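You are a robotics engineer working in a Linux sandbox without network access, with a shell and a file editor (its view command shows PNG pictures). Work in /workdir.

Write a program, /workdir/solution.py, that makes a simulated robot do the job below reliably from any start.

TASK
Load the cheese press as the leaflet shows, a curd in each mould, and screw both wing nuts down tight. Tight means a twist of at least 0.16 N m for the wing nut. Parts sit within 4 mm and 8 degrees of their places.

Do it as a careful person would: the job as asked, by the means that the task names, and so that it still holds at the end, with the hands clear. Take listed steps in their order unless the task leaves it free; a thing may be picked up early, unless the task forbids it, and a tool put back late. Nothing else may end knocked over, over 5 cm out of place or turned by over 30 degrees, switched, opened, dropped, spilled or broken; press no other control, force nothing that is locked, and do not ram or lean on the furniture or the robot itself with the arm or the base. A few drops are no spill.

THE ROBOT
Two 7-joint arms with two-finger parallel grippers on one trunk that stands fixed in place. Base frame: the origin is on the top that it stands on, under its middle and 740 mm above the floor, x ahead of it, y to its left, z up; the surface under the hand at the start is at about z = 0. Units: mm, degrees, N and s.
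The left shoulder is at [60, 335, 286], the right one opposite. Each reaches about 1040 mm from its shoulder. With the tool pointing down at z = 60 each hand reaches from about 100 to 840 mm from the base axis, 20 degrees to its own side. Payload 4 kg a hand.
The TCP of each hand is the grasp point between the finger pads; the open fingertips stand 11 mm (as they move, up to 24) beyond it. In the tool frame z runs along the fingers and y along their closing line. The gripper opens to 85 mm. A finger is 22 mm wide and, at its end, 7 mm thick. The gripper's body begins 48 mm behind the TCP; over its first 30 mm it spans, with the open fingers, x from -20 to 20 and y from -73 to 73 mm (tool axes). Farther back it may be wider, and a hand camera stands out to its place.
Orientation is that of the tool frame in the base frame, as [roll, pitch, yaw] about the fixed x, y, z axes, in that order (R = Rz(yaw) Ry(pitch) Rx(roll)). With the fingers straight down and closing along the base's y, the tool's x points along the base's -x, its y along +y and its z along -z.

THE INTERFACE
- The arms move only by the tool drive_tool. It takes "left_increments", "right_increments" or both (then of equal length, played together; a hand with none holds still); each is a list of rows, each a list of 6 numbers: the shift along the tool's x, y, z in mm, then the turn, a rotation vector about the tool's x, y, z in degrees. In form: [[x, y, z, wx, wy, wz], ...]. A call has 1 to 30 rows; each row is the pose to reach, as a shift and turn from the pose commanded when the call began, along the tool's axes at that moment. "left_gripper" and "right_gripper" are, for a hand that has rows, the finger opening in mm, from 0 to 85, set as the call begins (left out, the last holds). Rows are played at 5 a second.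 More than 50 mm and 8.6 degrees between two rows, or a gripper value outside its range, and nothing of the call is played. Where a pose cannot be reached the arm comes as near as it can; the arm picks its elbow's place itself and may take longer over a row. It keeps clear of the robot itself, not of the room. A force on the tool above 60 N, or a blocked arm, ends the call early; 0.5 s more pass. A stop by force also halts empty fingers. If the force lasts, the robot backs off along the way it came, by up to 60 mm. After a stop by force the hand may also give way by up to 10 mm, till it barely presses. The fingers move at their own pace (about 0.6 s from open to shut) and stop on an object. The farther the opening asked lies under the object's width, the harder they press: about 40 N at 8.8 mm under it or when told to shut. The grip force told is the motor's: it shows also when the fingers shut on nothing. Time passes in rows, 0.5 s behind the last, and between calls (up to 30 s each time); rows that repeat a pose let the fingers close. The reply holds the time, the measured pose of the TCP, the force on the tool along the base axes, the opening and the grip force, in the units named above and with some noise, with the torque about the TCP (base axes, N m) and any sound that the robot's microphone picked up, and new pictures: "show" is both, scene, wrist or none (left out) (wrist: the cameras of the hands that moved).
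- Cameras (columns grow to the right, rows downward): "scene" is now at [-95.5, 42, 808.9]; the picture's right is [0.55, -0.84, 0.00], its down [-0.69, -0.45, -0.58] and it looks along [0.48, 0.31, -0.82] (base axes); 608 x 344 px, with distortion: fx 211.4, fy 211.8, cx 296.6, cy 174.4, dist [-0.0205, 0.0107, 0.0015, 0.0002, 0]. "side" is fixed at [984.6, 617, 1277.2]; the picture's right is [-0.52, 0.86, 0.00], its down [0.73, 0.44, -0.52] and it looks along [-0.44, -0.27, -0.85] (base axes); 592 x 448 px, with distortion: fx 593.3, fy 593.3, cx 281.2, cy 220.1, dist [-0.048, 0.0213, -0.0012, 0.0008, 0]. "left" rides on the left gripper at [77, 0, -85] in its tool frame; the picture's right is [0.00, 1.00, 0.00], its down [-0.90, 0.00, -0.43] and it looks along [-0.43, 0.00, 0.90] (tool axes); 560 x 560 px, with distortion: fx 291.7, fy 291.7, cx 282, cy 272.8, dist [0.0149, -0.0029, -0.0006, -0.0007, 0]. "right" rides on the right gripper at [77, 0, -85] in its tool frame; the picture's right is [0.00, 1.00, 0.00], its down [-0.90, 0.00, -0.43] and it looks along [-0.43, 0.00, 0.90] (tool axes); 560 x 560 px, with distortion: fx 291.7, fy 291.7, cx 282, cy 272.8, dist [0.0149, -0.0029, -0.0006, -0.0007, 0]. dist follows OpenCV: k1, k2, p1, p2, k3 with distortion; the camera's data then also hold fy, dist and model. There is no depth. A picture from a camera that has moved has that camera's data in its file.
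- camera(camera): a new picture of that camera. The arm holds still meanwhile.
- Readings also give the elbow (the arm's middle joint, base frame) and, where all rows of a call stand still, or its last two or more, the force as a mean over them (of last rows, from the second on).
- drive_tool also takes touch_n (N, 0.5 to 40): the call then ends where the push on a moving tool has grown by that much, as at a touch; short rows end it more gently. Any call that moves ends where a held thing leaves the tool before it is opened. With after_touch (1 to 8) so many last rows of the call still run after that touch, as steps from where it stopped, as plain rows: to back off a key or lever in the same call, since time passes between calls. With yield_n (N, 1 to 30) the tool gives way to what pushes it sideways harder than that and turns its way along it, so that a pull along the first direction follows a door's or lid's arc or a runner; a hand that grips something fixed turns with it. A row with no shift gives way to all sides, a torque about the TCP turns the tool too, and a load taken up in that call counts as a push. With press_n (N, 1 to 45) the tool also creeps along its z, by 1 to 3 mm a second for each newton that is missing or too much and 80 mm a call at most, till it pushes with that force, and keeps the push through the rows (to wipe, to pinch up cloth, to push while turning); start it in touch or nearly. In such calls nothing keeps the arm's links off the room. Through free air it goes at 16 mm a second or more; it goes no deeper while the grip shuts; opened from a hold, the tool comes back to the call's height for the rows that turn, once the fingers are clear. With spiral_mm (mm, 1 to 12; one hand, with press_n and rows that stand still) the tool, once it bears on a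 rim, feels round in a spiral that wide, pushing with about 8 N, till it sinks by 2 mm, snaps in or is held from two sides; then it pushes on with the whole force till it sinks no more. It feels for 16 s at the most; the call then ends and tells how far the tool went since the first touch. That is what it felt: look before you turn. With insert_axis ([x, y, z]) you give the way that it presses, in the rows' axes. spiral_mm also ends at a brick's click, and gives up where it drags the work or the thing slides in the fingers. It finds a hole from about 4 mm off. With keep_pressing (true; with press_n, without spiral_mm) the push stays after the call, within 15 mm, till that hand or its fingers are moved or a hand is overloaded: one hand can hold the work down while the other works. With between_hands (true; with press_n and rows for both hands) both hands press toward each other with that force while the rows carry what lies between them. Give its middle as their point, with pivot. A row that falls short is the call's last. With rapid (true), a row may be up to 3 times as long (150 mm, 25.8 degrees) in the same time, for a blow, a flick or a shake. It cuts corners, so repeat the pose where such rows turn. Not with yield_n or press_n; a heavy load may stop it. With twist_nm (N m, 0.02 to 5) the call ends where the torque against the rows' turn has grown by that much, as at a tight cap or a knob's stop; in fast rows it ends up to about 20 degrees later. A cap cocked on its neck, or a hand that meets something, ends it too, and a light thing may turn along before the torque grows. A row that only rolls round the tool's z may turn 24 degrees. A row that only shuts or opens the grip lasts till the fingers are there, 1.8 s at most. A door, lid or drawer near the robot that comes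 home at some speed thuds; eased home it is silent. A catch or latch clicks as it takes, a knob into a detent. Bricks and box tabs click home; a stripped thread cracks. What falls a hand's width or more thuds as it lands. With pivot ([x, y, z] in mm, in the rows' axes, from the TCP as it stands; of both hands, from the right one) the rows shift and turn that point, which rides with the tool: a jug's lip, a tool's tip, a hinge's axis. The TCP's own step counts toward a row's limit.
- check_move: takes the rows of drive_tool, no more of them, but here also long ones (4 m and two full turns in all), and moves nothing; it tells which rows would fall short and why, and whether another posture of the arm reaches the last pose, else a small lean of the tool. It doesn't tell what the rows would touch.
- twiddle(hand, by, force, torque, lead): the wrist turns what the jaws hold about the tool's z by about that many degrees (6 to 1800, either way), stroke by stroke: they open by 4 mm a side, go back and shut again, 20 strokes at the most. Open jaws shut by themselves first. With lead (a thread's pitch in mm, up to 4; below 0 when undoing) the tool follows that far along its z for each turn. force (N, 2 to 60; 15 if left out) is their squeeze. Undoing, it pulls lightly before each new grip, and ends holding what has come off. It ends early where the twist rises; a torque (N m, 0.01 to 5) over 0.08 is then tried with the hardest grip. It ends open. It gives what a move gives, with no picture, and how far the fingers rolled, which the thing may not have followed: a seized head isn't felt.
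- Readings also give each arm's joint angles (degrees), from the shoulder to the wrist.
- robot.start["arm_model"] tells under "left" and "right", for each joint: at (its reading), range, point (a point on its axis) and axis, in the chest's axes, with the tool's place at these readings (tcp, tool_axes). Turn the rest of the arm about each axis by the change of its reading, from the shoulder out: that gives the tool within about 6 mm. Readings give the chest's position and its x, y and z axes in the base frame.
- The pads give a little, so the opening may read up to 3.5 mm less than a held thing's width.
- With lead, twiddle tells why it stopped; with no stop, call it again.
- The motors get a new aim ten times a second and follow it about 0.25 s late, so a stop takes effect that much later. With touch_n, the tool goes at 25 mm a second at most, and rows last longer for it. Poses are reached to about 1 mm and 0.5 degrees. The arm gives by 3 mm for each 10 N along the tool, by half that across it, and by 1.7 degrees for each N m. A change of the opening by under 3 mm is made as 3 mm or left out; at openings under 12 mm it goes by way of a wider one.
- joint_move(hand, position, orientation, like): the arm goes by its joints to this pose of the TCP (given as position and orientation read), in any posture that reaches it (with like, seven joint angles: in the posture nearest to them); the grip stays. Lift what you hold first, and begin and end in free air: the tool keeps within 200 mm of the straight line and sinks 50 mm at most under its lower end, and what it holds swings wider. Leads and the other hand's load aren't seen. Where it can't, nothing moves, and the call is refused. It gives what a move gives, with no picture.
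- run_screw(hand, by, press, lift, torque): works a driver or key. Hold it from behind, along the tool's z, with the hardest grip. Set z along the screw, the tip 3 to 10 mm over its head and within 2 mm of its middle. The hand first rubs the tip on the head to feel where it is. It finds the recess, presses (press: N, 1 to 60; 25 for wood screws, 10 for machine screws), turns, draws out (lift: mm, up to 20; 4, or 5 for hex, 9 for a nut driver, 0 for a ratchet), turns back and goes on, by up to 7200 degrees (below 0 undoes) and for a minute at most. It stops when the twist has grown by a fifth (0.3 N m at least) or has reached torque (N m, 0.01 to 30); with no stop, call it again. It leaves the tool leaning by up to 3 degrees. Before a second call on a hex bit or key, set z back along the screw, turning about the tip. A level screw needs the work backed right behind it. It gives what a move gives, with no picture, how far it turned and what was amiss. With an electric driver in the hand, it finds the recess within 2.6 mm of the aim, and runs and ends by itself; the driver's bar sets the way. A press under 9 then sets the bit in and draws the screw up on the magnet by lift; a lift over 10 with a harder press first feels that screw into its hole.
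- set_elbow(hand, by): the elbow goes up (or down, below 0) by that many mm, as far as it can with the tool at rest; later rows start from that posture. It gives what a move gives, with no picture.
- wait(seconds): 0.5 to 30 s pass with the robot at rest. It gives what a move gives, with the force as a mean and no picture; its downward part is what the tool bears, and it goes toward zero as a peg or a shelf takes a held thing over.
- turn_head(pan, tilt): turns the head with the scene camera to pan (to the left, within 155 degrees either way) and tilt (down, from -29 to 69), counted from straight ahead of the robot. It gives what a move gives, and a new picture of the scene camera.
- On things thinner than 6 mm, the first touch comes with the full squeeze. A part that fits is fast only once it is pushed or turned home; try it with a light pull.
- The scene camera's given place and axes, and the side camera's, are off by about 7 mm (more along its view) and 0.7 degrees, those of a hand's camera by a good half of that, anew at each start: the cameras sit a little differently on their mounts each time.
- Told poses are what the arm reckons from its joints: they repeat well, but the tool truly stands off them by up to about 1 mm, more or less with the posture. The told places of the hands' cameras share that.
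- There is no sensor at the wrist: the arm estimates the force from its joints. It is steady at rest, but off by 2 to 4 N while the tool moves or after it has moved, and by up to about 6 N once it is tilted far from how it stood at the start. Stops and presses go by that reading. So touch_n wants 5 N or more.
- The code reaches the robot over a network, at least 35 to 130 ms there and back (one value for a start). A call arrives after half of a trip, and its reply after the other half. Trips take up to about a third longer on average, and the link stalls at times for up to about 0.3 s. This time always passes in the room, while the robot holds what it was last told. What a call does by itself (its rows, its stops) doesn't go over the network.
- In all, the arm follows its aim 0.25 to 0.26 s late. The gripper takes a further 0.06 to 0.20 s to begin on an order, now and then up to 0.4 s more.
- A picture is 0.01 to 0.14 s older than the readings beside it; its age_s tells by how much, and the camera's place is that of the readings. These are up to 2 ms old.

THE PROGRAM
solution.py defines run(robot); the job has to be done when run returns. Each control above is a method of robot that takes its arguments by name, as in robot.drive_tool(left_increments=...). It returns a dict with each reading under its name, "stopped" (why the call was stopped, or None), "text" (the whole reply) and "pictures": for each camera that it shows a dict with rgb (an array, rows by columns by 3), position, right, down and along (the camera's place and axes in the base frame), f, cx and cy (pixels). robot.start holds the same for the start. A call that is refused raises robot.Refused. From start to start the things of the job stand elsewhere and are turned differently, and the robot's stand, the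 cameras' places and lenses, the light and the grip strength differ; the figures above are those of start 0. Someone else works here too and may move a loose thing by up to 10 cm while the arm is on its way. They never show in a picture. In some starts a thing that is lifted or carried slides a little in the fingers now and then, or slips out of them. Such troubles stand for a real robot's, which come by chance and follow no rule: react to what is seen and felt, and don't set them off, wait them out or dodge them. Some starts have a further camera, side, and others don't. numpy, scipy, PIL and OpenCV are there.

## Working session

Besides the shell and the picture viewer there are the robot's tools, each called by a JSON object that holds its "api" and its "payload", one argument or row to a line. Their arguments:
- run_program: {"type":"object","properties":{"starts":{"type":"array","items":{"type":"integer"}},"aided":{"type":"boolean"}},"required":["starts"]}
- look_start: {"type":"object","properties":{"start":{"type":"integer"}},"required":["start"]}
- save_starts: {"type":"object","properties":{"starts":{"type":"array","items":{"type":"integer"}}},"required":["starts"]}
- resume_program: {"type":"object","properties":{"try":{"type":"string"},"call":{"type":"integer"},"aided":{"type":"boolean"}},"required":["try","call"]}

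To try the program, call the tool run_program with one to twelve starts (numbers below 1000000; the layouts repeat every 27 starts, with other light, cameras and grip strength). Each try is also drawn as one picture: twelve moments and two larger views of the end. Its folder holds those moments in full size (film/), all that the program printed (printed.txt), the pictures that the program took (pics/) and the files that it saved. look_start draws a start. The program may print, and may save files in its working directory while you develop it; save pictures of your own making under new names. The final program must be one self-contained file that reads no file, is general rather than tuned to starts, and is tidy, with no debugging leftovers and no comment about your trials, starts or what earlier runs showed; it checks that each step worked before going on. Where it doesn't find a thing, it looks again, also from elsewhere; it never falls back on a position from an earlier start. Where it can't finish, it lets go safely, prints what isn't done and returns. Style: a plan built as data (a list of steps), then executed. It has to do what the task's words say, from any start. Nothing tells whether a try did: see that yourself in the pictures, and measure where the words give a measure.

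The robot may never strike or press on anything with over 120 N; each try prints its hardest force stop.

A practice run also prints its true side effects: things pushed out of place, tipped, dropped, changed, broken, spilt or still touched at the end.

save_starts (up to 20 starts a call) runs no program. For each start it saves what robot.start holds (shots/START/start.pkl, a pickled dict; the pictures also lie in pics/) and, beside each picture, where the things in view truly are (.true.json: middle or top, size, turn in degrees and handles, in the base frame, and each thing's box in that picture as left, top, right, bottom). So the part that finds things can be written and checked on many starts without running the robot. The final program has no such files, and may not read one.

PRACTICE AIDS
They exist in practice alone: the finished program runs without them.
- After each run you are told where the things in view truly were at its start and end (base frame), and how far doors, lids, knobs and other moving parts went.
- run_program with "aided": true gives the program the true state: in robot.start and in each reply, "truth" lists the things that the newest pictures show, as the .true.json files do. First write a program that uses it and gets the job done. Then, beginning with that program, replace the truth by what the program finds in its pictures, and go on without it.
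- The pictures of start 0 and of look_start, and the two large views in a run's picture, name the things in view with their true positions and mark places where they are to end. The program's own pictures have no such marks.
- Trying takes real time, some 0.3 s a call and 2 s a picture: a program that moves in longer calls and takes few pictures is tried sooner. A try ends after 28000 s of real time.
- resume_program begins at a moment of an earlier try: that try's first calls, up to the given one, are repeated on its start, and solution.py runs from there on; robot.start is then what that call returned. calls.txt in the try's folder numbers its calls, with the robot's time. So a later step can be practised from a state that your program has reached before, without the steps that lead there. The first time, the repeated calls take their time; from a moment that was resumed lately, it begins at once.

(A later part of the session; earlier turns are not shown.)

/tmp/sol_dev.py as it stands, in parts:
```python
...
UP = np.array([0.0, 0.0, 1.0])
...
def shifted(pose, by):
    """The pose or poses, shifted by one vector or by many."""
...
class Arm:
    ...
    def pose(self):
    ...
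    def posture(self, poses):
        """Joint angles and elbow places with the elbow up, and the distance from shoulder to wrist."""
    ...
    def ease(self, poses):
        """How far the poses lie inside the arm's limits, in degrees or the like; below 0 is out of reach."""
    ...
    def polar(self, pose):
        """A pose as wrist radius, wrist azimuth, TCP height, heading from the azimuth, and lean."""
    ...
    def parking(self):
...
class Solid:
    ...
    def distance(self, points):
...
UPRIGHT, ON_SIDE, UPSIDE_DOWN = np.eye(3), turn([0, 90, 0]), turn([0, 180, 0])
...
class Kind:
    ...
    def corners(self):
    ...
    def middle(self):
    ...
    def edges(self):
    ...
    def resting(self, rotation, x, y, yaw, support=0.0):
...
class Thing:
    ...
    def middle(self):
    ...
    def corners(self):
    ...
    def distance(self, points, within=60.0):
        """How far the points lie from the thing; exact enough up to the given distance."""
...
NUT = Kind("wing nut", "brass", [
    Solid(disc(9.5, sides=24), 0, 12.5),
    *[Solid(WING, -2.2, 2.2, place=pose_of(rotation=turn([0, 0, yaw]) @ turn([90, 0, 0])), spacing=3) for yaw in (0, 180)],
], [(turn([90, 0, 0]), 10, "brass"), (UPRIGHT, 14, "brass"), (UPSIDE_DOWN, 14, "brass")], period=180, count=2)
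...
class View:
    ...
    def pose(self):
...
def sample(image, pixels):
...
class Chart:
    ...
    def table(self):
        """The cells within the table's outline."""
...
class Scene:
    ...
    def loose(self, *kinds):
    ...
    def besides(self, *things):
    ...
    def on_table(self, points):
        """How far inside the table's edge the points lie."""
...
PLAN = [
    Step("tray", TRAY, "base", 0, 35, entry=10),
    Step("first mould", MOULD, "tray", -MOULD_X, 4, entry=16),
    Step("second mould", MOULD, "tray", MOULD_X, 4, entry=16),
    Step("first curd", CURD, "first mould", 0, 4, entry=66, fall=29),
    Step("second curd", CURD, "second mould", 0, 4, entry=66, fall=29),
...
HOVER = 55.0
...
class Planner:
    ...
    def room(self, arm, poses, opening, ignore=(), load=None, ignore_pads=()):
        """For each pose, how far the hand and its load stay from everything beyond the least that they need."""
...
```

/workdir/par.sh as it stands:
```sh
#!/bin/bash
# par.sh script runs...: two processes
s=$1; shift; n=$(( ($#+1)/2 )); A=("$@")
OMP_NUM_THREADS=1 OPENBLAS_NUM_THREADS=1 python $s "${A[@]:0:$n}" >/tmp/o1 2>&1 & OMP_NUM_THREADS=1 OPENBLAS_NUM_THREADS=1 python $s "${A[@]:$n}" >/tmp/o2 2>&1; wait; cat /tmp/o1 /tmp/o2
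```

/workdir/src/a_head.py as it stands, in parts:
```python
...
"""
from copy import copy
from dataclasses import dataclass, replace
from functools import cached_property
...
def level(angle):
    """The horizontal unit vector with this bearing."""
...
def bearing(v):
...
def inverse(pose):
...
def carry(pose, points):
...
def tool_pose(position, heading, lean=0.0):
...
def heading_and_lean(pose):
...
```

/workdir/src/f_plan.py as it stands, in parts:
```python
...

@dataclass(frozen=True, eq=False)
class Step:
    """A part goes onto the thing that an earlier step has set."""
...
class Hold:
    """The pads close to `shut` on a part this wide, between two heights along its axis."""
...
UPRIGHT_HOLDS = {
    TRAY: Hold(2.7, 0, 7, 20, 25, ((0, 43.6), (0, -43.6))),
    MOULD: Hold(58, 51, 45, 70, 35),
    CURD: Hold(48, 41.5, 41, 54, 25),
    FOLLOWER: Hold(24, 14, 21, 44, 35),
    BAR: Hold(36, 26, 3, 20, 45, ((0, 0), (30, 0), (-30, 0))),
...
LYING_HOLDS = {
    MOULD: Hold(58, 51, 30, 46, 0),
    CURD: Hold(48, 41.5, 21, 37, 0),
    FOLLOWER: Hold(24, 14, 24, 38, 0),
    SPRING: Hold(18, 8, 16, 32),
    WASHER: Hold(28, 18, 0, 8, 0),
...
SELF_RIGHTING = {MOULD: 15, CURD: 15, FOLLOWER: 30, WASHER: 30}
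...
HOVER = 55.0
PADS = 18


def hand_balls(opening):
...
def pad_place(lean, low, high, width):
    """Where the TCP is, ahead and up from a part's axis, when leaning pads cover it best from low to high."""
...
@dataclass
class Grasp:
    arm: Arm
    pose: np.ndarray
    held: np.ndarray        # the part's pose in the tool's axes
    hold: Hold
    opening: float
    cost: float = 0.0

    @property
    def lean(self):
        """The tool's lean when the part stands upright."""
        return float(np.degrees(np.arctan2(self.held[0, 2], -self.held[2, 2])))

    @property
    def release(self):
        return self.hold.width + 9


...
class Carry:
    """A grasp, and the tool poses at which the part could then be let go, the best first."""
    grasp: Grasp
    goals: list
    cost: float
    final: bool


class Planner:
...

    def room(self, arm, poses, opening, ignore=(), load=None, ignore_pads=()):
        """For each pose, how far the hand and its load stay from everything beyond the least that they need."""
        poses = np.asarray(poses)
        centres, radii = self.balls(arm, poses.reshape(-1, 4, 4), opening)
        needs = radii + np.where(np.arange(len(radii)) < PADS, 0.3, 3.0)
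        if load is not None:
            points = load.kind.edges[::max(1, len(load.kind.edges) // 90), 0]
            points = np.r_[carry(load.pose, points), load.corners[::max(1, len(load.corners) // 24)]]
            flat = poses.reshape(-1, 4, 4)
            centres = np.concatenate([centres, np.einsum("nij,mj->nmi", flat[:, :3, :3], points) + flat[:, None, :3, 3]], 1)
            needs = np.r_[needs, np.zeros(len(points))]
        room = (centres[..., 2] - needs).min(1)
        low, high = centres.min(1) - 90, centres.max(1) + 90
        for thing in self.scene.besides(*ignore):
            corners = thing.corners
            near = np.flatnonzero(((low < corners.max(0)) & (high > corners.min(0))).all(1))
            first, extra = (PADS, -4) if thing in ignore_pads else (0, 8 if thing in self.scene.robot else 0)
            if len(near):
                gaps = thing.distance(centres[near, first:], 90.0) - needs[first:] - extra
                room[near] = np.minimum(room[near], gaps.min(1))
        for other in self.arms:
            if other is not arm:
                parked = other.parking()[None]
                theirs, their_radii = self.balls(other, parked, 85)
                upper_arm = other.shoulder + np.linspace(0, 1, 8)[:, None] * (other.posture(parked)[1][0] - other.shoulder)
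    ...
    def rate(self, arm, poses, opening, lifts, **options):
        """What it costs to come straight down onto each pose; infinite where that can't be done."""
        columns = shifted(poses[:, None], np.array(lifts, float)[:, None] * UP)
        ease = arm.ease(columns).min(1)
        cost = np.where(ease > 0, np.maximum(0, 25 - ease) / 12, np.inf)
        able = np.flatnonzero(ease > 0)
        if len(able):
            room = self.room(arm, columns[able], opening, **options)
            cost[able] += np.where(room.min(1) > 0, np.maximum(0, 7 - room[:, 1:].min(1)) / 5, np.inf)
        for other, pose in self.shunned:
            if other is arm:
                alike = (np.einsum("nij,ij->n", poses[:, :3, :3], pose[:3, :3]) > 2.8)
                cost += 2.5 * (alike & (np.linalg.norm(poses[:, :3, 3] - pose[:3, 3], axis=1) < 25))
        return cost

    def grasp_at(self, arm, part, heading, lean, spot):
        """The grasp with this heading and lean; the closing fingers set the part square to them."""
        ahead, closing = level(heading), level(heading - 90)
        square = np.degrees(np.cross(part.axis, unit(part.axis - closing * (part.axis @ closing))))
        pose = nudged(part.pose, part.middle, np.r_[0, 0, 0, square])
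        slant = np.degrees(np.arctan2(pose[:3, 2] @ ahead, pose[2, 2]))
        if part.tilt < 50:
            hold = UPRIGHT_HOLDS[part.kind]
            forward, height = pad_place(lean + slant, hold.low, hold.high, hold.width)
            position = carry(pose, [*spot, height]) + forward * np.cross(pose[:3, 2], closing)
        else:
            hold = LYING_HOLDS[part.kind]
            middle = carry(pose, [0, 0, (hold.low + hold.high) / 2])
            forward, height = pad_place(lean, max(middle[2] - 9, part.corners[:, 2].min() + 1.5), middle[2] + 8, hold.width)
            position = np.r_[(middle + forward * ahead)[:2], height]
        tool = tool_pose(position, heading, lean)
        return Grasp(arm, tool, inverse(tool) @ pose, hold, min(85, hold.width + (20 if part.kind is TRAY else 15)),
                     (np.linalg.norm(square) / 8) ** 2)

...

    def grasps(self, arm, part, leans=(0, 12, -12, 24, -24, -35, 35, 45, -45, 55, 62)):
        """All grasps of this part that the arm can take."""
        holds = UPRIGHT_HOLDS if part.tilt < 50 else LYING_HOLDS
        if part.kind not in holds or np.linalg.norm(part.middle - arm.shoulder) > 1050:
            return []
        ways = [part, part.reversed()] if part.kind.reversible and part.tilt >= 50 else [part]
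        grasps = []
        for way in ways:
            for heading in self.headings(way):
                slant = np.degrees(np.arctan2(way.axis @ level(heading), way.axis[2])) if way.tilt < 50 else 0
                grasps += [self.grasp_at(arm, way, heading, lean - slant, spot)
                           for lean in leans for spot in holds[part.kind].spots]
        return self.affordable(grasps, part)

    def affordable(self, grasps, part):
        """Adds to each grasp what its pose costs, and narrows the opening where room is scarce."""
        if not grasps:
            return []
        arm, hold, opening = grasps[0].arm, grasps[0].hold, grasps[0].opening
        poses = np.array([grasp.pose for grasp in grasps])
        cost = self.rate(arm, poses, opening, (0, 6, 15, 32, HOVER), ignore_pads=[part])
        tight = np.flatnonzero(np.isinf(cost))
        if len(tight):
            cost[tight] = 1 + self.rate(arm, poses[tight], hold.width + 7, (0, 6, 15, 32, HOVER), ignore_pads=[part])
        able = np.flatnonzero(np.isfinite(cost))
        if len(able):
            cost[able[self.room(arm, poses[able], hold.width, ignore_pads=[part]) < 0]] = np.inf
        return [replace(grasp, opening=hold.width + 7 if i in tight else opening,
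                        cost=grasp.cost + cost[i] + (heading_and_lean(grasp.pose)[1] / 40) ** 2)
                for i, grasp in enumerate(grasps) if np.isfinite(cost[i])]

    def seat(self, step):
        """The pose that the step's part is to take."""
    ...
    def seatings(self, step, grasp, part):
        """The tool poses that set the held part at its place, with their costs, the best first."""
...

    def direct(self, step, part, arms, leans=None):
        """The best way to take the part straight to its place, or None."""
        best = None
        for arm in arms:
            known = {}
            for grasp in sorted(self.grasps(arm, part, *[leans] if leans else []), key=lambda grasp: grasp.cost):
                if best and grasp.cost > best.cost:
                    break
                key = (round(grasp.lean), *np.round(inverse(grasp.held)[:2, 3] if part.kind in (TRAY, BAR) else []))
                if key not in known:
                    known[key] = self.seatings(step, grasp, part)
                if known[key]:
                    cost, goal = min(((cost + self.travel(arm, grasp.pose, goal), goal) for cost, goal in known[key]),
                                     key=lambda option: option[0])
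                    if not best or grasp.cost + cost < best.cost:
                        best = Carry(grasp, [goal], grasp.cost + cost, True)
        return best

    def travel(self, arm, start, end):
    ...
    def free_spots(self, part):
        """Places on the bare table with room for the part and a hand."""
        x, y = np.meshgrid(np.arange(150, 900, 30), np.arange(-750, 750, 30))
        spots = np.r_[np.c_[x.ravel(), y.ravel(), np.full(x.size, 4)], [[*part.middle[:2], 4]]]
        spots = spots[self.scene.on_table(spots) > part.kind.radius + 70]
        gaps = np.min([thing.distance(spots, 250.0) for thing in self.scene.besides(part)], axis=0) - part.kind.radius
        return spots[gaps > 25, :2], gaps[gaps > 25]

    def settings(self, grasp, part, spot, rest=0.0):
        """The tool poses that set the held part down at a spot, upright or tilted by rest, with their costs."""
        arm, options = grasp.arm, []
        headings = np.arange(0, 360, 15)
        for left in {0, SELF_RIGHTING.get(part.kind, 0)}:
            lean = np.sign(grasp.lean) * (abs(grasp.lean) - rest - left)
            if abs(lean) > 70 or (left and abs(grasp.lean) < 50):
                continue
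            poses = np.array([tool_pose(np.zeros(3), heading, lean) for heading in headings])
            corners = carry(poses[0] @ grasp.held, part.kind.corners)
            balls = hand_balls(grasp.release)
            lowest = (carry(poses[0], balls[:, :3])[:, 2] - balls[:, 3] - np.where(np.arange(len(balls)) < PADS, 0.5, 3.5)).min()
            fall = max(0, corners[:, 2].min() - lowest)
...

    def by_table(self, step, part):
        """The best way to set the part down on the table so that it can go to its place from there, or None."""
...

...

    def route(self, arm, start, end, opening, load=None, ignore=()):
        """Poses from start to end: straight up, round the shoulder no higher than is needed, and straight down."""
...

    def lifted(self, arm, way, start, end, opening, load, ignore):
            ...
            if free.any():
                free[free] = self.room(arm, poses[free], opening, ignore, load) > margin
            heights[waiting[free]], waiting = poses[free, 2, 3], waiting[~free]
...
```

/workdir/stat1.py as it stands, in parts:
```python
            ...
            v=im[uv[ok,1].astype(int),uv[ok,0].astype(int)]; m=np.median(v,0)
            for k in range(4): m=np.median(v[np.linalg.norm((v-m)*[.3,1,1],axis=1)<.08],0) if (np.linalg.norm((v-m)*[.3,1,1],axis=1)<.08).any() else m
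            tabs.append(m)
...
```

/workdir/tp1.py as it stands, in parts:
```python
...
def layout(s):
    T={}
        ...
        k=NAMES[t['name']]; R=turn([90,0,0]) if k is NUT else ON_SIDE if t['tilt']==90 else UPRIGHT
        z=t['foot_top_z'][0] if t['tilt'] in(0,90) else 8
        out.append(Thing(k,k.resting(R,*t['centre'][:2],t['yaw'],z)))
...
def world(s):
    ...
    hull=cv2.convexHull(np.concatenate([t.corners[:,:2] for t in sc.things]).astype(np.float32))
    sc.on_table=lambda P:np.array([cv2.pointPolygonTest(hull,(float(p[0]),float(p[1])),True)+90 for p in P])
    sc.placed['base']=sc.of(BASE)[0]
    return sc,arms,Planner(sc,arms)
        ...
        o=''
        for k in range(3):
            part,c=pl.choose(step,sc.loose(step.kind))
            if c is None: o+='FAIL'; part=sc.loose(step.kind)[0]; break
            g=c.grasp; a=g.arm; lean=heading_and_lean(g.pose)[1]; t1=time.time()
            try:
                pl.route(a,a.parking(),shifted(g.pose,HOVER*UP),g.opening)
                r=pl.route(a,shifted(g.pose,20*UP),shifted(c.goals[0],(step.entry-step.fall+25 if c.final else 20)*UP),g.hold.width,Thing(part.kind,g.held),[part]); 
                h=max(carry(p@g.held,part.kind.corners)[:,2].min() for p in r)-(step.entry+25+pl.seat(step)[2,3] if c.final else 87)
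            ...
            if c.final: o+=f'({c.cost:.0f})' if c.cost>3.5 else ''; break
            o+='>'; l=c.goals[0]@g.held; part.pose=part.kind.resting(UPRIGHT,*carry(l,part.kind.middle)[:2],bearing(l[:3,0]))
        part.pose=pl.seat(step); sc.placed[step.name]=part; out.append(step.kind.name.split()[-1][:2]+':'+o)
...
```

```bash
cd /workdir && python - <<'E'
p='tp1.py'; s=open(p).read()
s=s.replace("z=t['foot_top_z'][0] if","z=max(0,t['foot_top_z'][0]) if")
s=s.replace("for k in range(3):","for k in range(4):")
s=s.replace("part.pose=part.kind.resting(UPRIGHT,*carry(l,part.kind.middle)[:2],bearing(l[:3,0]))","part.pose=part.kind.resting(UPRIGHT,*carry(l,part.kind.middle)[:2],bearing(l[:3,0])) if l[2,2]>.5 else l")
open(p,'w').write(s)
p='src/f_plan.py'; s=open(p).read()
a=s.index('    def by_table(self'); b=s.index('    def route(self')
s=s[:a]+'''    def handy_spots(self, step, part, giver, taker, count):
        """A few free spots, well apart, that are easy to reach for both arms and lie on the part's way."""
        spots, gaps = self.free_spots(part)
        reach = [np.linalg.norm(spots - arm.shoulder[:2], axis=1) for arm in (giver, taker)]
        way = np.linalg.norm(spots - part.middle[:2], axis=1) + np.linalg.norm(spots - self.seat(step)[:2, 3], axis=1)
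        effort = (way / 800 + np.maximum(0, 70 - gaps) / 30 + np.maximum(0, np.abs(reach[1] - 470) - 130) / 40
                  + np.maximum(0, np.abs(reach[0] - 520) - 170) / 60)
        chosen = []
        for spot in spots[np.argsort(effort)]:
            if len(chosen) < count and all(np.linalg.norm(spot - other) > 70 for other in chosen):
                chosen.append(spot)
        return chosen

    def takers(self, step, part):
        """The arms that could fit the part once they held it upright."""
        model, spot = Thing(part.kind, np.eye(4)), UPRIGHT_HOLDS[part.kind].spots[0]
        return [arm for arm in self.arms
                if any(self.seatings(step, self.grasp_at(arm, model, 0, lean, spot), part) for lean in (0, 24))]

    def by_table(self, step, part):
        """The best way to stand the part on the table so that it can go to its place from there, or None."""
        best, takers = None, self.takers(step, part)
        for arm in self.arms:
            grasps = sorted(self.grasps(arm, part), key=lambda grasp: -grasp.cost)
            grasps = {round(grasp.lean / 10): grasp for grasp in grasps if abs(grasp.lean) < 70 + SELF_RIGHTING.get(part.kind, 0)}
            grasps = sorted(grasps.values(), key=lambda grasp: grasp.cost + max(0, abs(grasp.lean) - 55) / 8)[:3]
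            for taker in takers if grasps else ():
                for number, spot in enumerate(self.handy_spots(step, part, arm, taker, 8)):
                    if not best or number < 2:
                        best = cheapest([best, *(self.stopover(step, part, grasp, spot, taker) for grasp in grasps)])
        return best

    def stopover(self, step, part, grasp, spot, taker):
        for cost, goal in self.settings(grasp, part, spot)[:8 if part.kind.period else 1]:
            with supposing(part, part.kind.resting(UPRIGHT, *spot, bearing((goal @ grasp.held)[:3, 0]))):
                onward = self.direct(step, part, [taker], (0,) if step.screw else (0, 24))
            if onward:
                return Carry(grasp, goal, 2 + grasp.cost + cost + onward.cost, False)
        return None

    def aside(self, step, part):
        """The best way to lay the part on its side where it is easy to stand up, or None."""
        best = None
        for arm in self.arms:
            grasps = sorted(self.grasps(arm, part) + self.end_grasps(arm, part), key=lambda grasp: grasp.cost)
            for grasp in grasps[:3]:
                for number, spot in enumerate(self.handy_spots(step, part, arm, arm, 8)):
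                    if best and number > 1:
                        break
                    for cost, goal in self.settings(grasp, part, spot, lying=True)[::2]:
                        if not best or 5 + grasp.cost + cost < best.cost:
                            with supposing(part, goal @ grasp.held):
                                onward = [next_grasp.cost + cost for taker in self.arms
                                          for next_grasp in self.grasps(taker, part, (-35, 35)) if abs(next_grasp.lean) < 60
                                          for cost, _ in self.settings(next_grasp, part, spot)[:1]]
                            best = cheapest([best, onward and Carry(grasp, goal, 4 + grasp.cost + cost + min(onward), False)])
        return best

    def choose(self, step, parts):
        """What to do next with one of these parts, or None."""
        best = None
        for way, good_enough in ((self.direct, 5), (self.by_table, 11), (self.aside, np.inf)):
            best = cheapest([best, *(way(step, part) for part in parts)])
            if best and best.cost < good_enough:
                break
        return best

'''+s[b:]
s=s.replace('''    def direct(self, step, part, arms, leans=None):
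        """The best way to take the part straight to its place, or None."""
        best = None
        for arm in arms:
            known = {}
            for grasp in sorted(self.grasps(arm, part, *[leans] if leans else []), key=lambda grasp: grasp.cost):''','''    def direct(self, step, part, arms=None, leans=LEANS):
        """The best way to take the part straight to its place, or None."""
        best = None
        for arm in arms or self.arms:
            known = {}
            for grasp in sorted(self.grasps(arm, part, leans), key=lambda grasp: grasp.cost):''')
s=s.replace('''                    if not best or grasp.cost + cost < best.cost:
                        best = Carry(grasp, [goal], grasp.cost + cost, True)
''','''                    best = cheapest([best, Carry(grasp, goal, grasp.cost + cost, True)])
''')
s=s.replace("def grasps(self, arm, part, leans=(0, 12, -12, 24, -24, -35, 35, 45, -45, 55, 62)):","def grasps(self, arm, part, leans=LEANS):")
s=s.replace("PADS = 18\n","PADS = 18\nLEANS = (0, 12, -12, 24, -24, -35, 35, 45, -45, 55, 62)\n")
s=s.replace('''class Grasp:
    arm: Arm
''','''class Grasp:
    arm: Arm
    part: Thing
''')
s=s.replace('''    """A grasp, and the tool poses at which the part could then be let go, the best first."""
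    grasp: Grasp
    goals: list
    cost: float
    final: bool
''','''    """A grasp, and the tool pose at which the part is then let go: at its place if final, else on the table."""
    grasp: Grasp
    goal: np.ndarray
    cost: float
    final: bool


def cheapest(options):
    return min(filter(None, options), key=lambda option: option.cost, default=None)


@contextmanager
def supposing(thing, pose):
    before, thing.pose = thing.pose, pose
    try:
        yield
    finally:
        thing.pose = before
''')
s=s.replace("return Grasp(arm, tool,","return Grasp(arm, part, tool,")
s=s.replace('''    def affordable(self, grasps, part):''','''    def end_grasps(self, arm, part):
        """The grasps of a lying part by its two ends that the arm can take."""
        length, grasps = np.ptp(part.kind.corners[:, 2]), []
        hold = Hold(length, 5 if part.kind is NUT else length - 6.5, 0, length, 0)
        for heading in bearing(part.axis) + np.array([90, -90]) if part.kind in LYING_HOLDS and abs(part.tilt - 90) < 12 else ():
            for lean in LEANS[:9]:
                tool = tool_pose(lying_grip(part, part.middle, heading, lean, length), heading, lean)
                grasps.append(Grasp(arm, part, tool, inverse(tool) @ part.pose, hold, min(85, length + 15), 1.5))
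        return self.affordable(grasps, part)

    def affordable(self, grasps, part):''')
s=s.replace('''            middle = carry(pose, [0, 0, (hold.low + hold.high) / 2])
            forward, height = pad_place(lean, max(middle[2] - 9, part.corners[:, 2].min() + 1.5), middle[2] + 8, hold.width)
            position = np.r_[(middle + forward * ahead)[:2], height]
''','''            position = lying_grip(part, carry(pose, [0, 0, (hold.low + hold.high) / 2]), heading, lean, hold.width)
''')
s=s.replace('''@dataclass
class Grasp:''','''def lying_grip(part, point, heading, lean, width):
    """Where the TCP is when the pads cover this point of a lying part."""
    forward, height = pad_place(lean, max(point[2] - 9, part.corners[:, 2].min() + 1.5), point[2] + 8, width)
    return np.r_[(point + forward * level(heading))[:2], height]


@dataclass
class Grasp:''')
s=s.replace('''    def settings(self, grasp, part, spot, rest=0.0):
        """The tool poses that set the held part down at a spot, upright or tilted by rest, with their costs."""
        arm, options = grasp.arm, []
        headings = np.arange(0, 360, 15)
        for left in {0, SELF_RIGHTING.get(part.kind, 0)}:
            lean = np.sign(grasp.lean) * (abs(grasp.lean) - rest - left)
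''','''    def settings(self, grasp, part, spot, lying=False):
        """The tool poses that set the held part down at a spot, upright or lying, with their costs."""
        arm, options = grasp.arm, []
        headings = np.arange(0, 360, 15)
        for left in {0, 0 if lying else SELF_RIGHTING.get(part.kind, 0)}:
            lean = np.sign(grasp.lean) * (abs(grasp.lean) - 90 * lying - left)
            if abs(grasp.held[1, 2]) > 0.7:
                lean = heading_and_lean(grasp.pose)[1]
''')
s=s.replace('''                grasps += [self.grasp_at(arm, way, heading, lean - slant, spot)
''','''                grasps += [replace(self.grasp_at(arm, way, heading, lean - slant, spot), part=part)
''')
open(p,'w').write(s)
p='src/a_head.py'; s=open(p).read()
s=s.replace("from copy import copy\n","from contextlib import contextmanager\nfrom copy import copy\n")
open(p,'w').write(s)
p='tp1.py'; s=open(p).read()
s=s.replace("part,c=pl.choose(step,sc.loose(step.kind))","c=pl.choose(step,sc.loose(step.kind))").replace("g=c.grasp;","g=c.grasp; part=g.part;").replace("c.goals[0]","c.goal")
open(p,'w').write(s)
E
./par.sh tp1.py $(seq 0 26)
```

```text
Traceback (most recent call last):
  File "/workdir/tp1.py", line 27, in <module>
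    c=pl.choose(step,sc.loose(step.kind))
  File "/tmp/sol_dev.py", line 1358, in choose
    best = cheapest([best, *(way(step, part) for part in parts)])
                    ^^^^^^^^^^^^^^^^^^^^^^^^^^^^^^^^^^^^^^^^^^^^
  File "/tmp/sol_dev.py", line 1358, in <genexpr>
    best = cheapest([best, *(way(step, part) for part in parts)])
                             ~~~^^^^^^^^^^^^
  File "/tmp/sol_dev.py", line 1345, in aside
    for cost, goal in self.settings(grasp, part, spot, lying=True)[::2]:
                      ~~~~~~~~~~~~~^^^^^^^^^^^^^^^^^^^^^^^^^^^^^^^
  File "/tmp/sol_dev.py", line 1292, in settings
    cost += left / 10 + fall / 4 + (lean / 60) ** 2 + [self.travel(arm, grasp.pose, pose) for pose in poses]
            ~~~~~~~~~~~~~~~~~~~~~~~~~~~~~~~~~~~~~~~~^~~~~~~~~~~~~~~~~~~~~~~~~~~~~~~~~~~~~~~~~~~~~~~~~~~~~~~~
TypeError: unsupported operand type(s) for +: 'float' and 'list'
14 14s/3 tr:R mo:L mo:R-12 cu:R cu:L-12 fo:R fo:L-12 ba:R-12 sp:R sp:R-24 wa:R-12 wa:R-12 nu:L-24>R nu:R-24>L
Traceback (most recent call last):
  File "/workdir/tp1.py", line 27, in <module>
    c=pl.choose(step,sc.loose(step.kind))
  File "/tmp/sol_dev.py", line 1358, in choose
    best = cheapest([best, *(way(step, part) for part in parts)])
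                    ^^^^^^^^^^^^^^^^^^^^^^^^^^^^^^^^^^^^^^^^^^^^
  File "/tmp/sol_dev.py", line 1358, in <genexpr>
    best = cheapest([best, *(way(step, part) for part in parts)])
                             ~~~^^^^^^^^^^^^
  File "/tmp/sol_dev.py", line 1345, in aside
    for cost, goal in self.settings(grasp, part, spot, lying=True)[::2]:
                      ~~~~~~~~~~~~~^^^^^^^^^^^^^^^^^^^^^^^^^^^^^^^
  File "/tmp/sol_dev.py", line 1292, in settings
    cost += left / 10 + fall / 4 + (lean / 60) ** 2 + [self.travel(arm, grasp.pose, pose) for pose in poses]
            ~~~~~~~~~~~~~~~~~~~~~~~~~~~~~~~~~~~~~~~~^~~~~~~~~~~~~~~~~~~~~~~~~~~~~~~~~~~~~~~~~~~~~~~~~~~~~~~~
TypeError: unsupported operand type(s) for +: 'float' and 'list'
```

```bash
cd /workdir && python - <<'E'
p='src/f_plan.py'; s=open(p).read()
s=s.replace("(lean / 60) ** 2 + [self.travel(arm, grasp.pose, pose) for pose in poses]","(lean / 60) ** 2 + np.array([self.travel(arm, grasp.pose, pose) for pose in poses])")
open(p,'w').write(s)
E
./par.sh tp1.py $(seq 0 26)
```

```text
0 15s/3 tr:L mo:R mo:L-12 cu:L-12 cu:L fo:L-12 fo:L ba:L sp:L-12 sp:L-12 wa:L wa:R nu:R-45>L nu:L-35>L-35>R
1 17s/3 tr:R^57 mo:R mo:L-12 cu:R cu:R fo:R fo:L12 ba:L12 sp:L12 sp:R-45(5) wa:L wa:L-12 nu:L>L-35>R nu:R-12>L-35>R
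2 21s/6 tr:R mo:L mo:L-12 cu:L cu:L-12 fo:R fo:R-12 ba:L12 sp:L sp:R-12 wa:L12 wa:R-12 nu:R-35^85>L nu:R-12^100>R-35>R
3 21s/5 tr:L12^162 mo:L mo:L-12 cu:L cu:R-12^999 fo:L fo:L-12 ba:L sp:L sp:L12 wa:L-12 wa:L-24 nu:L-24>L nu:L>L-35>L
4 28s/5 tr:L mo:R12 mo:L cu:R cu:R12 fo:R fo:L ba:L sp:R sp:L wa:L wa:R-24 nu:L>L-45>R nu:L>L-45>R
5 17s/5 tr:L mo:R-12 mo:R-12 cu:R cu:R12 fo:R fo:L ba:R12 sp:R-12 sp:R24 wa:R wa:L12 nu:R55>R nu:L-35^115>R-35>L
6 17s/2 tr:L12 mo:R^47 mo:L cu:R cu:L fo:L fo:L-12 ba:FAIL sp:L sp:R-24 wa:L wa:L12 nu:L-45>R nu:L-45>R
7 16s/2 tr:L^162 mo:R mo:R cu:R cu:R12 fo:R fo:R-12 ba:R12 sp:R12 sp:R12 wa:R12 wa:L35 nu:R-35>R nu:L24>R-35>R
8 19s/6 tr:L12 mo:L-12 mo:L-12 cu:R cu:L fo:L fo:L-12 ba:L sp:L sp:R-12 wa:L wa:R^999 nu:L-24^179>L nu:L-12>L-24>R
9 17s/3 tr:R^162 mo:L-12 mo:R-12^999 cu:L cu:L-12 fo:R fo:L ba:R-12 sp:L sp:R wa:R wa:R nu:R-45>L nu:R-35>L-35>R
10 13s/2 tr:R mo:L mo:R cu:L cu:L fo:R fo:R ba:R-12 sp:R sp:R-12 wa:L-12 wa:R12 nu:R-24>R nu:R>R-35>R
11 11s/2 tr:L mo:R-12 mo:L-24^999 cu:R cu:R-12 fo:L fo:R ba:R12 sp:R12 sp:L24 wa:R wa:R12 nu:R12>R-35>R nu:R45>R-35>R
12 13s/3 tr:L mo:L-12 mo:L cu:L cu:L fo:L fo:L ba:L^133 sp:L sp:L wa:L wa:R nu:R-35>L nu:L-24>L
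13 14s/4 tr:L12 mo:L-12 mo:L-12 cu:L cu:L-12 fo:R fo:R12 ba:L sp:L sp:L wa:L wa:L nu:R-45>L nu:R-24^999>L
14 13s/3 tr:R mo:L mo:R-12 cu:R cu:L-12 fo:R fo:L-12 ba:R-12 sp:R sp:R-24 wa:R-12 wa:R-12 nu:L-24>R nu:R-24>L
15 20s/6 tr:R^57 mo:R mo:R12 cu:L cu:L fo:R fo:L ba:R-12 sp:R sp:R12 wa:R-12 wa:L24^999 nu:R-45>L nu:L^100>L-45>R
16 17s/3 tr:L mo:L mo:L-12 cu:R cu:L fo:R fo:L ba:L sp:L sp:L wa:R12 wa:L^999 nu:L-45>L nu:L-24>R
17 26s/7 tr:R^87 mo:R mo:L-12 cu:L cu:L fo:L fo:R ba:R-12 sp:L sp:L-24 wa:R wa:R-12 nu:R-12>R-35^54>L nu:L-24^999>L-24>R
18 14s/2 tr:L-24>L12 mo:L12 mo:L-12 cu:L cu:L-12 fo:R fo:L-12 ba:L sp:L sp:L-12 wa:R wa:L-12 nu:L-24>R nu:R12>R-35>L
19 11s/2 tr:L12(4) mo:L-24 mo:R-12^999 cu:L-12 cu:L-12 fo:R fo:L-12 ba:L sp:L-12 sp:R wa:L-12 wa:L nu:R-24>L nu:R-45>L
20 20s/5 tr:L12 mo:L-12 mo:L cu:L cu:L fo:L fo:R ba:L sp:L-12 sp:L12 wa:L wa:L nu:R-24>L nu:R>R-35^95>L
21 20s/4 tr:L^57 mo:L mo:L cu:L-12 cu:L12 fo:R fo:R12 ba:L sp:L sp:L12 wa:R wa:L nu:R-35>L nu:R>R-45>L
22 17s/2 tr:R mo:R^999 mo:L-12 cu:L cu:L fo:L fo:R ba:R-12 sp:L sp:R wa:L12 wa:R-12 nu:L-24>L nu:R-45>L
23 18s/4 tr:R mo:L-12 mo:R-12 cu:R cu:L fo:L fo:L ba:R-12 sp:R sp:R-12 wa:L12 wa:R nu:R-35>L nu:R-45>R
24 30s/7 tr:R^87 mo:L12 mo:L cu:L cu:L fo:R fo:L12 ba:R-45^153>R sp:R-12 sp:R-12 wa:R-12 wa:R12 nu:R-12>L-35>L nu:L^85>L-45>R
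25 20s/3 tr:R^999 mo:R12 mo:L-12 cu:L cu:L-12 fo:L fo:L-24 ba:L sp:L sp:R wa:L wa:R12 nu:L-45>R nu:L>L-35>R
26 14s/4 tr:L^999 mo:R mo:R-12 cu:L12 cu:R^999 fo:R fo:R ba:R sp:R sp:R wa:R wa:R-24 nu:L-45>R nu:L45^82>L
```

```bash
cd /workdir && cat > dbg2.py <<'E'
from tp1 import *
def why(pl,arm,start,end,opening,load,ignore):
    print('  start',arm.polar(start).round(),'end',arm.polar(end).round(),'ease',arm.ease(start).round(),arm.ease(end).round(),'room',pl.room(arm,np.array([start,end]),opening,ignore,load).round(1))
    for name,p in(('start',start),('end',end)):
        ps=shifted(p,np.arange(0,200,25)[:,None]*UP); print('  ',name,pl.room(arm,ps,opening,ignore,load).round(),arm.ease(ps).round())
for a_ in sys.argv[1:]:
  s,name=a_.split(':'); sc,arms,pl=world(int(s))
  for step in PLAN:
    if step.name.endswith(name) or step.name==name:
      for k in range(3):
        c=pl.choose(step,sc.loose(step.kind))
        if c is None: print('none',[(len(pl.grasps(a,sc.loose(step.kind)[0]))) for a in arms],sc.loose(step.kind)[0].middle,pl.takers(step,sc.loose(step.kind)[0]),sc.placed['base'].middle,bearing(sc.placed['base'].pose[:3,0])); break
        g=c.grasp; a=g.arm; part=g.part
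        for args in [(a,a.parking(),shifted(g.pose,HOVER*UP),g.opening,None,()),(a,shifted(g.pose,20*UP),shifted(c.goal,(step.entry-step.fall+25 if c.final else 20)*UP),g.hold.width,Thing(part.kind,g.held),[part])]:
            try: pl.route(*args)
            except Trouble: print(s,step.name,a.side,args[4] is not None,part.middle.round()); why(pl,*args)
        break
    else: part=sc.loose(step.kind)[0]; c=pl.direct(step,part); c=pl.choose(step,sc.loose(step.kind)) if step.kind.count>1 and not step.screw else None; part=c.grasp.part if c else part
    part.pose=pl.seat(step); sc.placed[step.name]=part
E
./par.sh dbg2.py 3:curd 6:bar 8:washer 9:mould 11:mould 22:mould 25:tray 26:tray 16:washer 26:curd
```

```text
3 second curd right False [161. 350.  27.]
  start [310. -45. 350.  30.   0.] end [ 666.   76.  119. -106.  -12.] ease 32.0 25.0 room [31.  4.]
   start [31. 31. 31. 31. 31. 40. 40. 40.] [32. 27. 22. 18. 13.  9.  4. -1.]
   end [ 4.  4.  1. -1. -1. -2. -0. -2.] [25. 22. 19. 15. 11.  7.  2. -3.]
3 second curd right True [161. 350.  27.]
  start [ 666.   76.   84. -106.  -12.] end [ 542.   55.  198. -102.  -12.] ease 28.0 48.0 room [ 4.9 25. ]
   start [ 5.  5.  5.  2. -1. -0. -2. -1.] [28. 26. 23. 20. 17. 13.  9.  4.]
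   end [25. 27. 31. 31. 31. 31. 31. 31.] [48. 44. 40. 36. 32. 28. 23. 19.]
none [0, 2] [ 150. -352.   10.] [<sol_dev.Arm object at 0x7f47e269ae90>, <sol_dev.Arm object at 0x7f47e77c43e0>] [318.  -13.  108.5] -91.0
8 second washer right False [ 85. 202.   4.]
  start [310. -45. 350.  30.   0.] end [ 532.   87.   80. -117.    0.] ease 32.0 42.0 room [31.   8.4]
   start [31. 31. 31. 31. 31. 40. 40. 40.] [32. 27. 22. 18. 13.  9.  4. -1.]
   end [8. 8. 8. 8. 8. 3. 2. 5.] [42. 43. 43. 43. 43. 43. 41. 37.]
9 second mould right False [173. 306.  35.]
  start [310. -45. 350.  30.   0.] end [661.  74. 121. -74. -12.] ease 32.0 27.0 room [31.  12.6]
   start [31. 31. 31. 31. 31. 40. 40. 40.] [32. 27. 22. 18. 13.  9.  4. -1.]
   end [13. 13.  7.  6. 10.  6.  8.  7.] [27. 24. 21. 18. 14.  9.  4. -1.]
11 second mould left True [ 86. -49.  35.]
  start [409. -68.  87.  68. -24.] end [569. -41. 147. 142. -24.] ease 39.0 31.0 room [ 0.4 19.1]
   start [ 0. -1. -1. -1. -1.  2. 27. 31.] [39. 43. 46. 50. 51. 47. 43. 39.]
   end [19. 22. 23. 38. 38. 38. 38. 39.] [31. 30. 28. 27. 25. 24. 22. 21.]
22 first mould right False [237. 276.  35.]
  start [310. -45. 350.  30.   0.] end [631.  74. 119.  91.   0.] ease 32.0 41.0 room [31.  11.3]
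   start [31. 31. 31. 31. 31. 40. 40. 40.] [32. 27. 22. 18. 13.  9.  4. -1.]
   end [11. 11.  8.  5.  8.  6.  6.  7.] [41. 38. 35. 31. 26. 22. 17. 11.]
25 tray right False [215. 314.  10.]
  start [310. -45. 350.  30.   0.] end [ 629.   79.   86. -132.    0.] ease 32.0 28.0 room [31.   7.6]
   start [31. 31. 31. 31. 31. 40. 40. 40.] [32. 27. 22. 18. 13.  9.  4. -1.]
   end [8. 8. 8. 7. 5. 6. 5. 5.] [28. 28. 28. 28. 28. 28. 24. 19.]
25 tray right True [215. 314.  10.]
  start [ 629.   79.   51. -132.    0.] end [458.  54. 101. -38.   0.] ease 28.0 37.0 room [ 7.6 17.2]
   start [8. 8. 8. 8. 8. 5. 5. 6.] [28. 28. 28. 28. 28. 28. 28. 26.]
   end [17. 22. 22. 22. 22. 22. 23. 31.] [37. 41. 45. 49. 52. 48. 44. 40.]
26 tray left False [ 125. -188.   10.]
  start [310.  45. 350. -30.   0.] end [494. -87.  86. -37.   0.] ease 32.0 39.0 room [31.   7.6]
   start [31. 31. 31. 31. 31. 40. 40. 40.] [32. 27. 22. 18. 13.  9.  4. -1.]
   end [8. 5. 1. 3. 2. 1. 4. 1.] [39. 42. 46. 48. 48. 48. 44. 40.]
26 tray left True [ 125. -188.   10.]
  start [494. -87.  51. -37.   0.] end [ 614.  -61.  101. -133.    0.] ease 34.0 27.0 room [ 6.2 17.2]
   start [6. 6. 6. 2. 1. 4. 1. 4.] [34. 37. 41. 44. 48. 48. 48. 45.]
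   end [17. 22. 22. 22. 22. 22. 23. 31.] [27. 27. 27. 27. 27. 27. 27. 22.]
16 second washer left False [  94. -204.    4.]
  start [310.  45. 350. -30.   0.] end [535. -86.  80. 131.   0.] ease 32.0 29.0 room [31.  10.6]
   start [31. 31. 31. 31. 31. 40. 40. 40.] [32. 27. 22. 18. 13.  9.  4. -1.]
   end [11. 10. 11. 10.  6.  7.  7.  6.] [29. 29. 29. 29. 29. 29. 29. 29.]
26 second curd right False [ 74. 204.  27.]
  start [310. -45. 350.  30.   0.] end [ 534.   88.  117. -133.    0.] ease 32.0 27.0 room [31.   6.6]
   start [31. 31. 31. 31. 31. 40. 40. 40.] [32. 27. 22. 18. 13.  9.  4. -1.]
   end [7. 6. 6. 7. 6. 6. 6. 6.] [27. 27. 27. 27. 27. 27. 27. 27.]
26 second curd right True [ 74. 204.  27.]
  start [ 534.   88.   82. -133.    0.] end [267.  20. 196. -91.   0.] ease 27.0 42.0 room [ 6.6 13.3]
   start [7. 6. 7. 6. 6. 7. 6. 6.] [27. 27. 27. 27. 27. 27. 27. 27.]
   end [13. 20. 29. 31. 31. 31. 31. 31.] [42. 48. 52. 47. 42. 37. 32. 27.]
```

```bash
cd /workdir && python - <<'E'
p='src/f_plan.py'; s=open(p).read()
s=s.replace('''        cost = np.where(ease > 0, np.maximum(0, 25 - ease) / 12, np.inf)
''','''        across = np.maximum(0, arm.posture(poses)[0][:, 0] - 55) / 12
        cost = np.where(ease > 0, np.maximum(0, 25 - ease) / 12 + across, np.inf)
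''')
s=s.replace('''        spots = spots[self.scene.on_table(spots) > part.kind.radius + 70]
        gaps = np.min([thing.distance(spots, 250.0) for thing in self.scene.besides(part)], axis=0) - part.kind.radius
        return spots[gaps > 25, :2], gaps[gaps > 25]
''','''        gaps = self.elbow_room(spots, part) - min(part.kind.radius, 50)
        return spots[gaps > 25, :2], gaps[gaps > 25]

    def elbow_room(self, points, part):
        """How far points just over the table lie from other things and from a strip along its edge."""
        gaps = [thing.distance(points, 150.0) for thing in self.scene.besides(part)]
        return np.min([*gaps, self.scene.on_table(points) - 45], axis=0)
''')
s=s.replace('''            cost += left / 10 + fall / 4 +''','''            outline = part.kind.edges[::5, 0]
            footprints = np.array([carry(pose @ grasp.held, outline) * [1, 1, 0] + 4 * UP for pose in poses])
            cost[self.elbow_room(footprints.reshape(-1, 3), part).reshape(len(poses), -1).min(1) < 15] = np.inf
            cost += left / 10 + fall / 4 +''')
open(p,'w').write(s)
p='tp1.py'; s=open(p).read()
s=s.replace("    sc.on_table=lambda P:np.array([cv2.pointPolygonTest(hull,(float(p[0]),float(p[1])),True)+90 for p in P])\n","""    im=np.zeros((500,400),np.uint8); cv2.fillConvexPoly(im,((hull+[200,1000])/4).astype(np.int32),1)
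    d=4*(cv2.distanceTransform(im,cv2.DIST_L2,5)-cv2.distanceTransform(1-im,cv2.DIST_L2,5))+70
    sc.on_table=lambda P:sample(d,(P[...,:2]+[200,1000])/4)
""")
open(p,'w').write(s)
E
./par.sh tp1.py 3 6 8 9 11 13 15 16 17 19 22 24 25 26
```

```text
3 17s/5 tr:L12^162 mo:L mo:L-12 cu:L cu:R-24^999 fo:L fo:L-12 ba:L12 sp:R-12 sp:R-24 wa:R-24 wa:L-12 nu:L>L-45>L nu:L-24>L
6 19s/4 tr:L12 mo:L mo:L-24^61 cu:R cu:L fo:L fo:L-12 ba:R-45^999>L sp:R-24 sp:R-24 wa:L-12 wa:L12 nu:R-35>L nu:L-35>R
8 14s/4 tr:L12 mo:L-12 mo:L-12 cu:L12 cu:L fo:L fo:L-12 ba:L sp:L-12 sp:L-35 wa:L-12 wa:L-35 nu:L-24^179>L nu:L-12^85>L-24>L
9 13s/2 tr:R^162 mo:R12 mo:R-12^999 cu:L12 cu:L-12 fo:R fo:R-12 ba:R-12 sp:R sp:R wa:R wa:R nu:R-35>R nu:R-35>L-35>R
11 12s/2 tr:R12 mo:R-24^999 mo:L-35 cu:R cu:R-12 fo:L fo:R-12 ba:R12 sp:R12 sp:L24 wa:R wa:R12 nu:R12>R-24>R nu:R45>R-35>R
13 13s/4 tr:L12 mo:L-12 mo:L-12 cu:L cu:L-12 fo:L-24 fo:L-24 ba:L sp:L sp:L wa:L wa:R-12 nu:R-45>L nu:L-35>L
15 15s/4 tr:R^57 mo:L-12 mo:L-24 cu:L cu:L-12 fo:R fo:R ba:R-12 sp:R sp:R12 wa:R-12 wa:R-24 nu:R-45>L nu:L24^100>L-45>R
16 11s/2 tr:L mo:L mo:L-12 cu:L cu:L fo:L fo:L-12 ba:L sp:L sp:L wa:L-12 wa:R-35 nu:R-35>L nu:L-24>R
17 17s/5 tr:R^87 mo:R mo:L-12 cu:R cu:L-12 fo:R fo:R-12 ba:R-12 sp:R-12 sp:R-24 wa:R wa:R-12 nu:R-12>R-35^54>L nu:L-35^100>L-24>R
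19 16s/3 tr:L12(4) mo:L-24 mo:L-35^76(6) cu:L-12 cu:L-12 fo:L-12 fo:L-12 ba:L sp:L-24 sp:L-24 wa:L-12 wa:L-12 nu:R-35>L nu:R-35>L
22 20s/2 tr:R mo:L-12 mo:L-24 cu:R-12 cu:L12 fo:R fo:R ba:R-12 sp:L12 sp:R wa:R-12 wa:R-12 nu:L-24>L nu:R-35>R
24 23s/5 tr:R^87 mo:R12 mo:L-12 cu:R cu:R-12 fo:R fo:L-24 ba:R-45>R sp:R-12 sp:R-12 wa:R-12 wa:R12 nu:L-12>L-35>R nu:L-12^115>L-35>R
25 17s/5 tr:R^999 mo:L-12 mo:R12^46 cu:L cu:L-12 fo:L fo:R-24 ba:L sp:L-12 sp:R-12 wa:L-12 wa:R12 nu:L-45>L nu:R-35>L-35>R
26 12s/4 tr:L^297 mo:R mo:L-24 cu:R24^999 cu:L24 fo:R fo:R12 ba:R sp:R sp:R wa:R wa:R-24 nu:L-45>R nu:L45^82>R
```

```bash
cd /workdir && python - <<'E'
p='src/f_plan.py'; s=open(p).read()
s=s.replace("arm.posture(poses)[0][:, 0] - 55) / 12","arm.posture(poses)[0][:, 0] - 72) / 12")
s=s.replace("load=None, ignore_pads=()):","load=None, ignore_pads=(), margin=0.0):")
s=s.replace("room = (centres[..., 2] - needs).min(1)","room = (centres[..., 2] - needs).min(1) - margin")
s=s.replace("(0, 8 if thing in self.scene.robot else 0)","(0, 8 if thing in self.scene.robot else margin)")
s=s.replace("self.room(arm, poses[free], opening, ignore, load) > margin","self.room(arm, poses[free], opening, ignore, load, margin=margin) > -2 * (lift == 0) * 0")
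s=s.replace(" > -2 * (lift == 0) * 0"," > 0")
open(p,'w').write(s)
E
./par.sh tp1.py 3 6 8 9 11 13 15 16 17 19 22 24 25 26
```

```text
3 23s/5 tr:L12^162 mo:L mo:L-12 cu:L cu:R-24 fo:L fo:L-12 ba:L sp:L12 sp:L12 wa:L-24 wa:L-12 nu:L-24>L nu:L>L-35>L
6 20s/5 tr:L12 mo:L mo:R cu:R cu:L fo:L fo:L-12 ba:R-45^999>L sp:L-12 sp:R-24 wa:L wa:L12 nu:L-45>R nu:L-45>R
8 14s/5 tr:L12 mo:L-12 mo:L-12 cu:R cu:L fo:L fo:L-12 ba:L sp:L sp:R-24 wa:L wa:R-12 nu:L-24^179>L nu:L-12^85>L-24>L
9 11s/2 tr:R^102 mo:L-12 mo:R-12 cu:L cu:L-12 fo:R fo:L ba:R-12 sp:L sp:R wa:R wa:R nu:R-45>L nu:R-35>L-35>R
11 11s/2 tr:L mo:R24 mo:L-24^999 cu:R cu:R-12 fo:L fo:R ba:R12 sp:R12 sp:L24 wa:R wa:R12 nu:R12>R-24>R nu:R45>R-35>R
13 12s/4 tr:L12 mo:L-12 mo:L-12 cu:L cu:L-12 fo:R-12 fo:R12 ba:L sp:L sp:L wa:L wa:L nu:R-45>L nu:L-35>L
15 19s/5 tr:R^57 mo:R mo:R12 cu:L cu:L fo:R fo:L ba:R-12 sp:R sp:R12 wa:R-12 wa:R-24 nu:R-45>L nu:L-12^100>L-45>R
16 17s/3 tr:L mo:L mo:L-12 cu:R cu:L fo:L fo:R12 ba:L sp:L sp:L wa:R12 wa:L-12 nu:R-35>L nu:L-24>R
17 22s/6 tr:R^87 mo:R mo:L-12 cu:L cu:L fo:L fo:R ba:R-12 sp:L sp:L-24 wa:R wa:R-12 nu:R-12>R-35^54>L nu:L-24^100>L-24>R
19 10s/2 tr:L12(4) mo:L-24 mo:R-12^76 cu:L-12 cu:L-12 fo:R fo:L-12 ba:L sp:L-12 sp:R12 wa:L-12 wa:L nu:R-35>L nu:R-35>L
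22 12s/2 tr:R mo:R mo:L-12 cu:L cu:L fo:L fo:R ba:R-12 sp:L sp:R wa:L12 wa:R-12 nu:L-24>L nu:R-45>L
24 20s/5 tr:R^57 mo:L12 mo:L cu:L cu:L fo:R fo:L-24 ba:R-45>L sp:R-12 sp:R-12 wa:R-12 wa:R12 nu:R-12>L-35>L nu:L24^85>L-35>R
25 13s/3 tr:R^57 mo:L-12 mo:R12^46 cu:L cu:L-12 fo:L fo:R-24 ba:L sp:L sp:R wa:L wa:R12 nu:L-45>R nu:L>L-35>R
26 16s/5 tr:L^132 mo:R mo:R12 cu:R24 cu:L-24 fo:R fo:R ba:R sp:R sp:R wa:R wa:R-24 nu:L-45>R nu:L45^82>L
```

```bash
cd /workdir && sed -i 's/(0, 8 if thing in self.scene.robot else margin)/(0, 5 if thing in self.scene.robot else margin)/' src/f_plan.py && ./par.sh dbg2.py 6:bar 11:mould; python - <<'E'
from tp1 import *
sc,arms,pl=world(6); print([(t.kind.name[:5],*t.middle[:2].round().astype(int).tolist(),round(float(bearing(t.pose[:3,0])))) for t in sc.things])
E
```

```text
6 bar right True [ 150. -352.   10.]
  start [292. -73.  47. -18. -45.] end [631.  65.  47.  70. -45.] ease 21.0 37.0 room [11.5 14.7]
   start [12. 12. 12. 12. 12. 12. 12. 12.] [21. 21. 22. 23. 26. 30. 35. 33.]
   end [15. 15. 35. 39. 39. 39. 34. 34.] [37. 36. 34. 32. 30. 28. 25. 23.]
[('press', 318, -13, -91), ('whey ', 282, 394, -95), ('press', 150, -352, 89), ('mould', 584, 213, 169), ('curd', 540, 79, -25), ('follo', 406, 304, -34), ('sprin', 218, -466, 77), ('washe', 340, -311, 174), ('mould', 200, 188, 10), ('curd', 446, 448, 3), ('follo', 457, -10, 33), ('sprin', 156, -169, 113), ('washe', 224, -183, 159), ('wing ', 507, -81, -177), ('wing ', 479, -158, 145), ('slate', 495, 253, -92), ('leafl', 546, -445, -95), ('peg b', 343, -354, -86)]
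```

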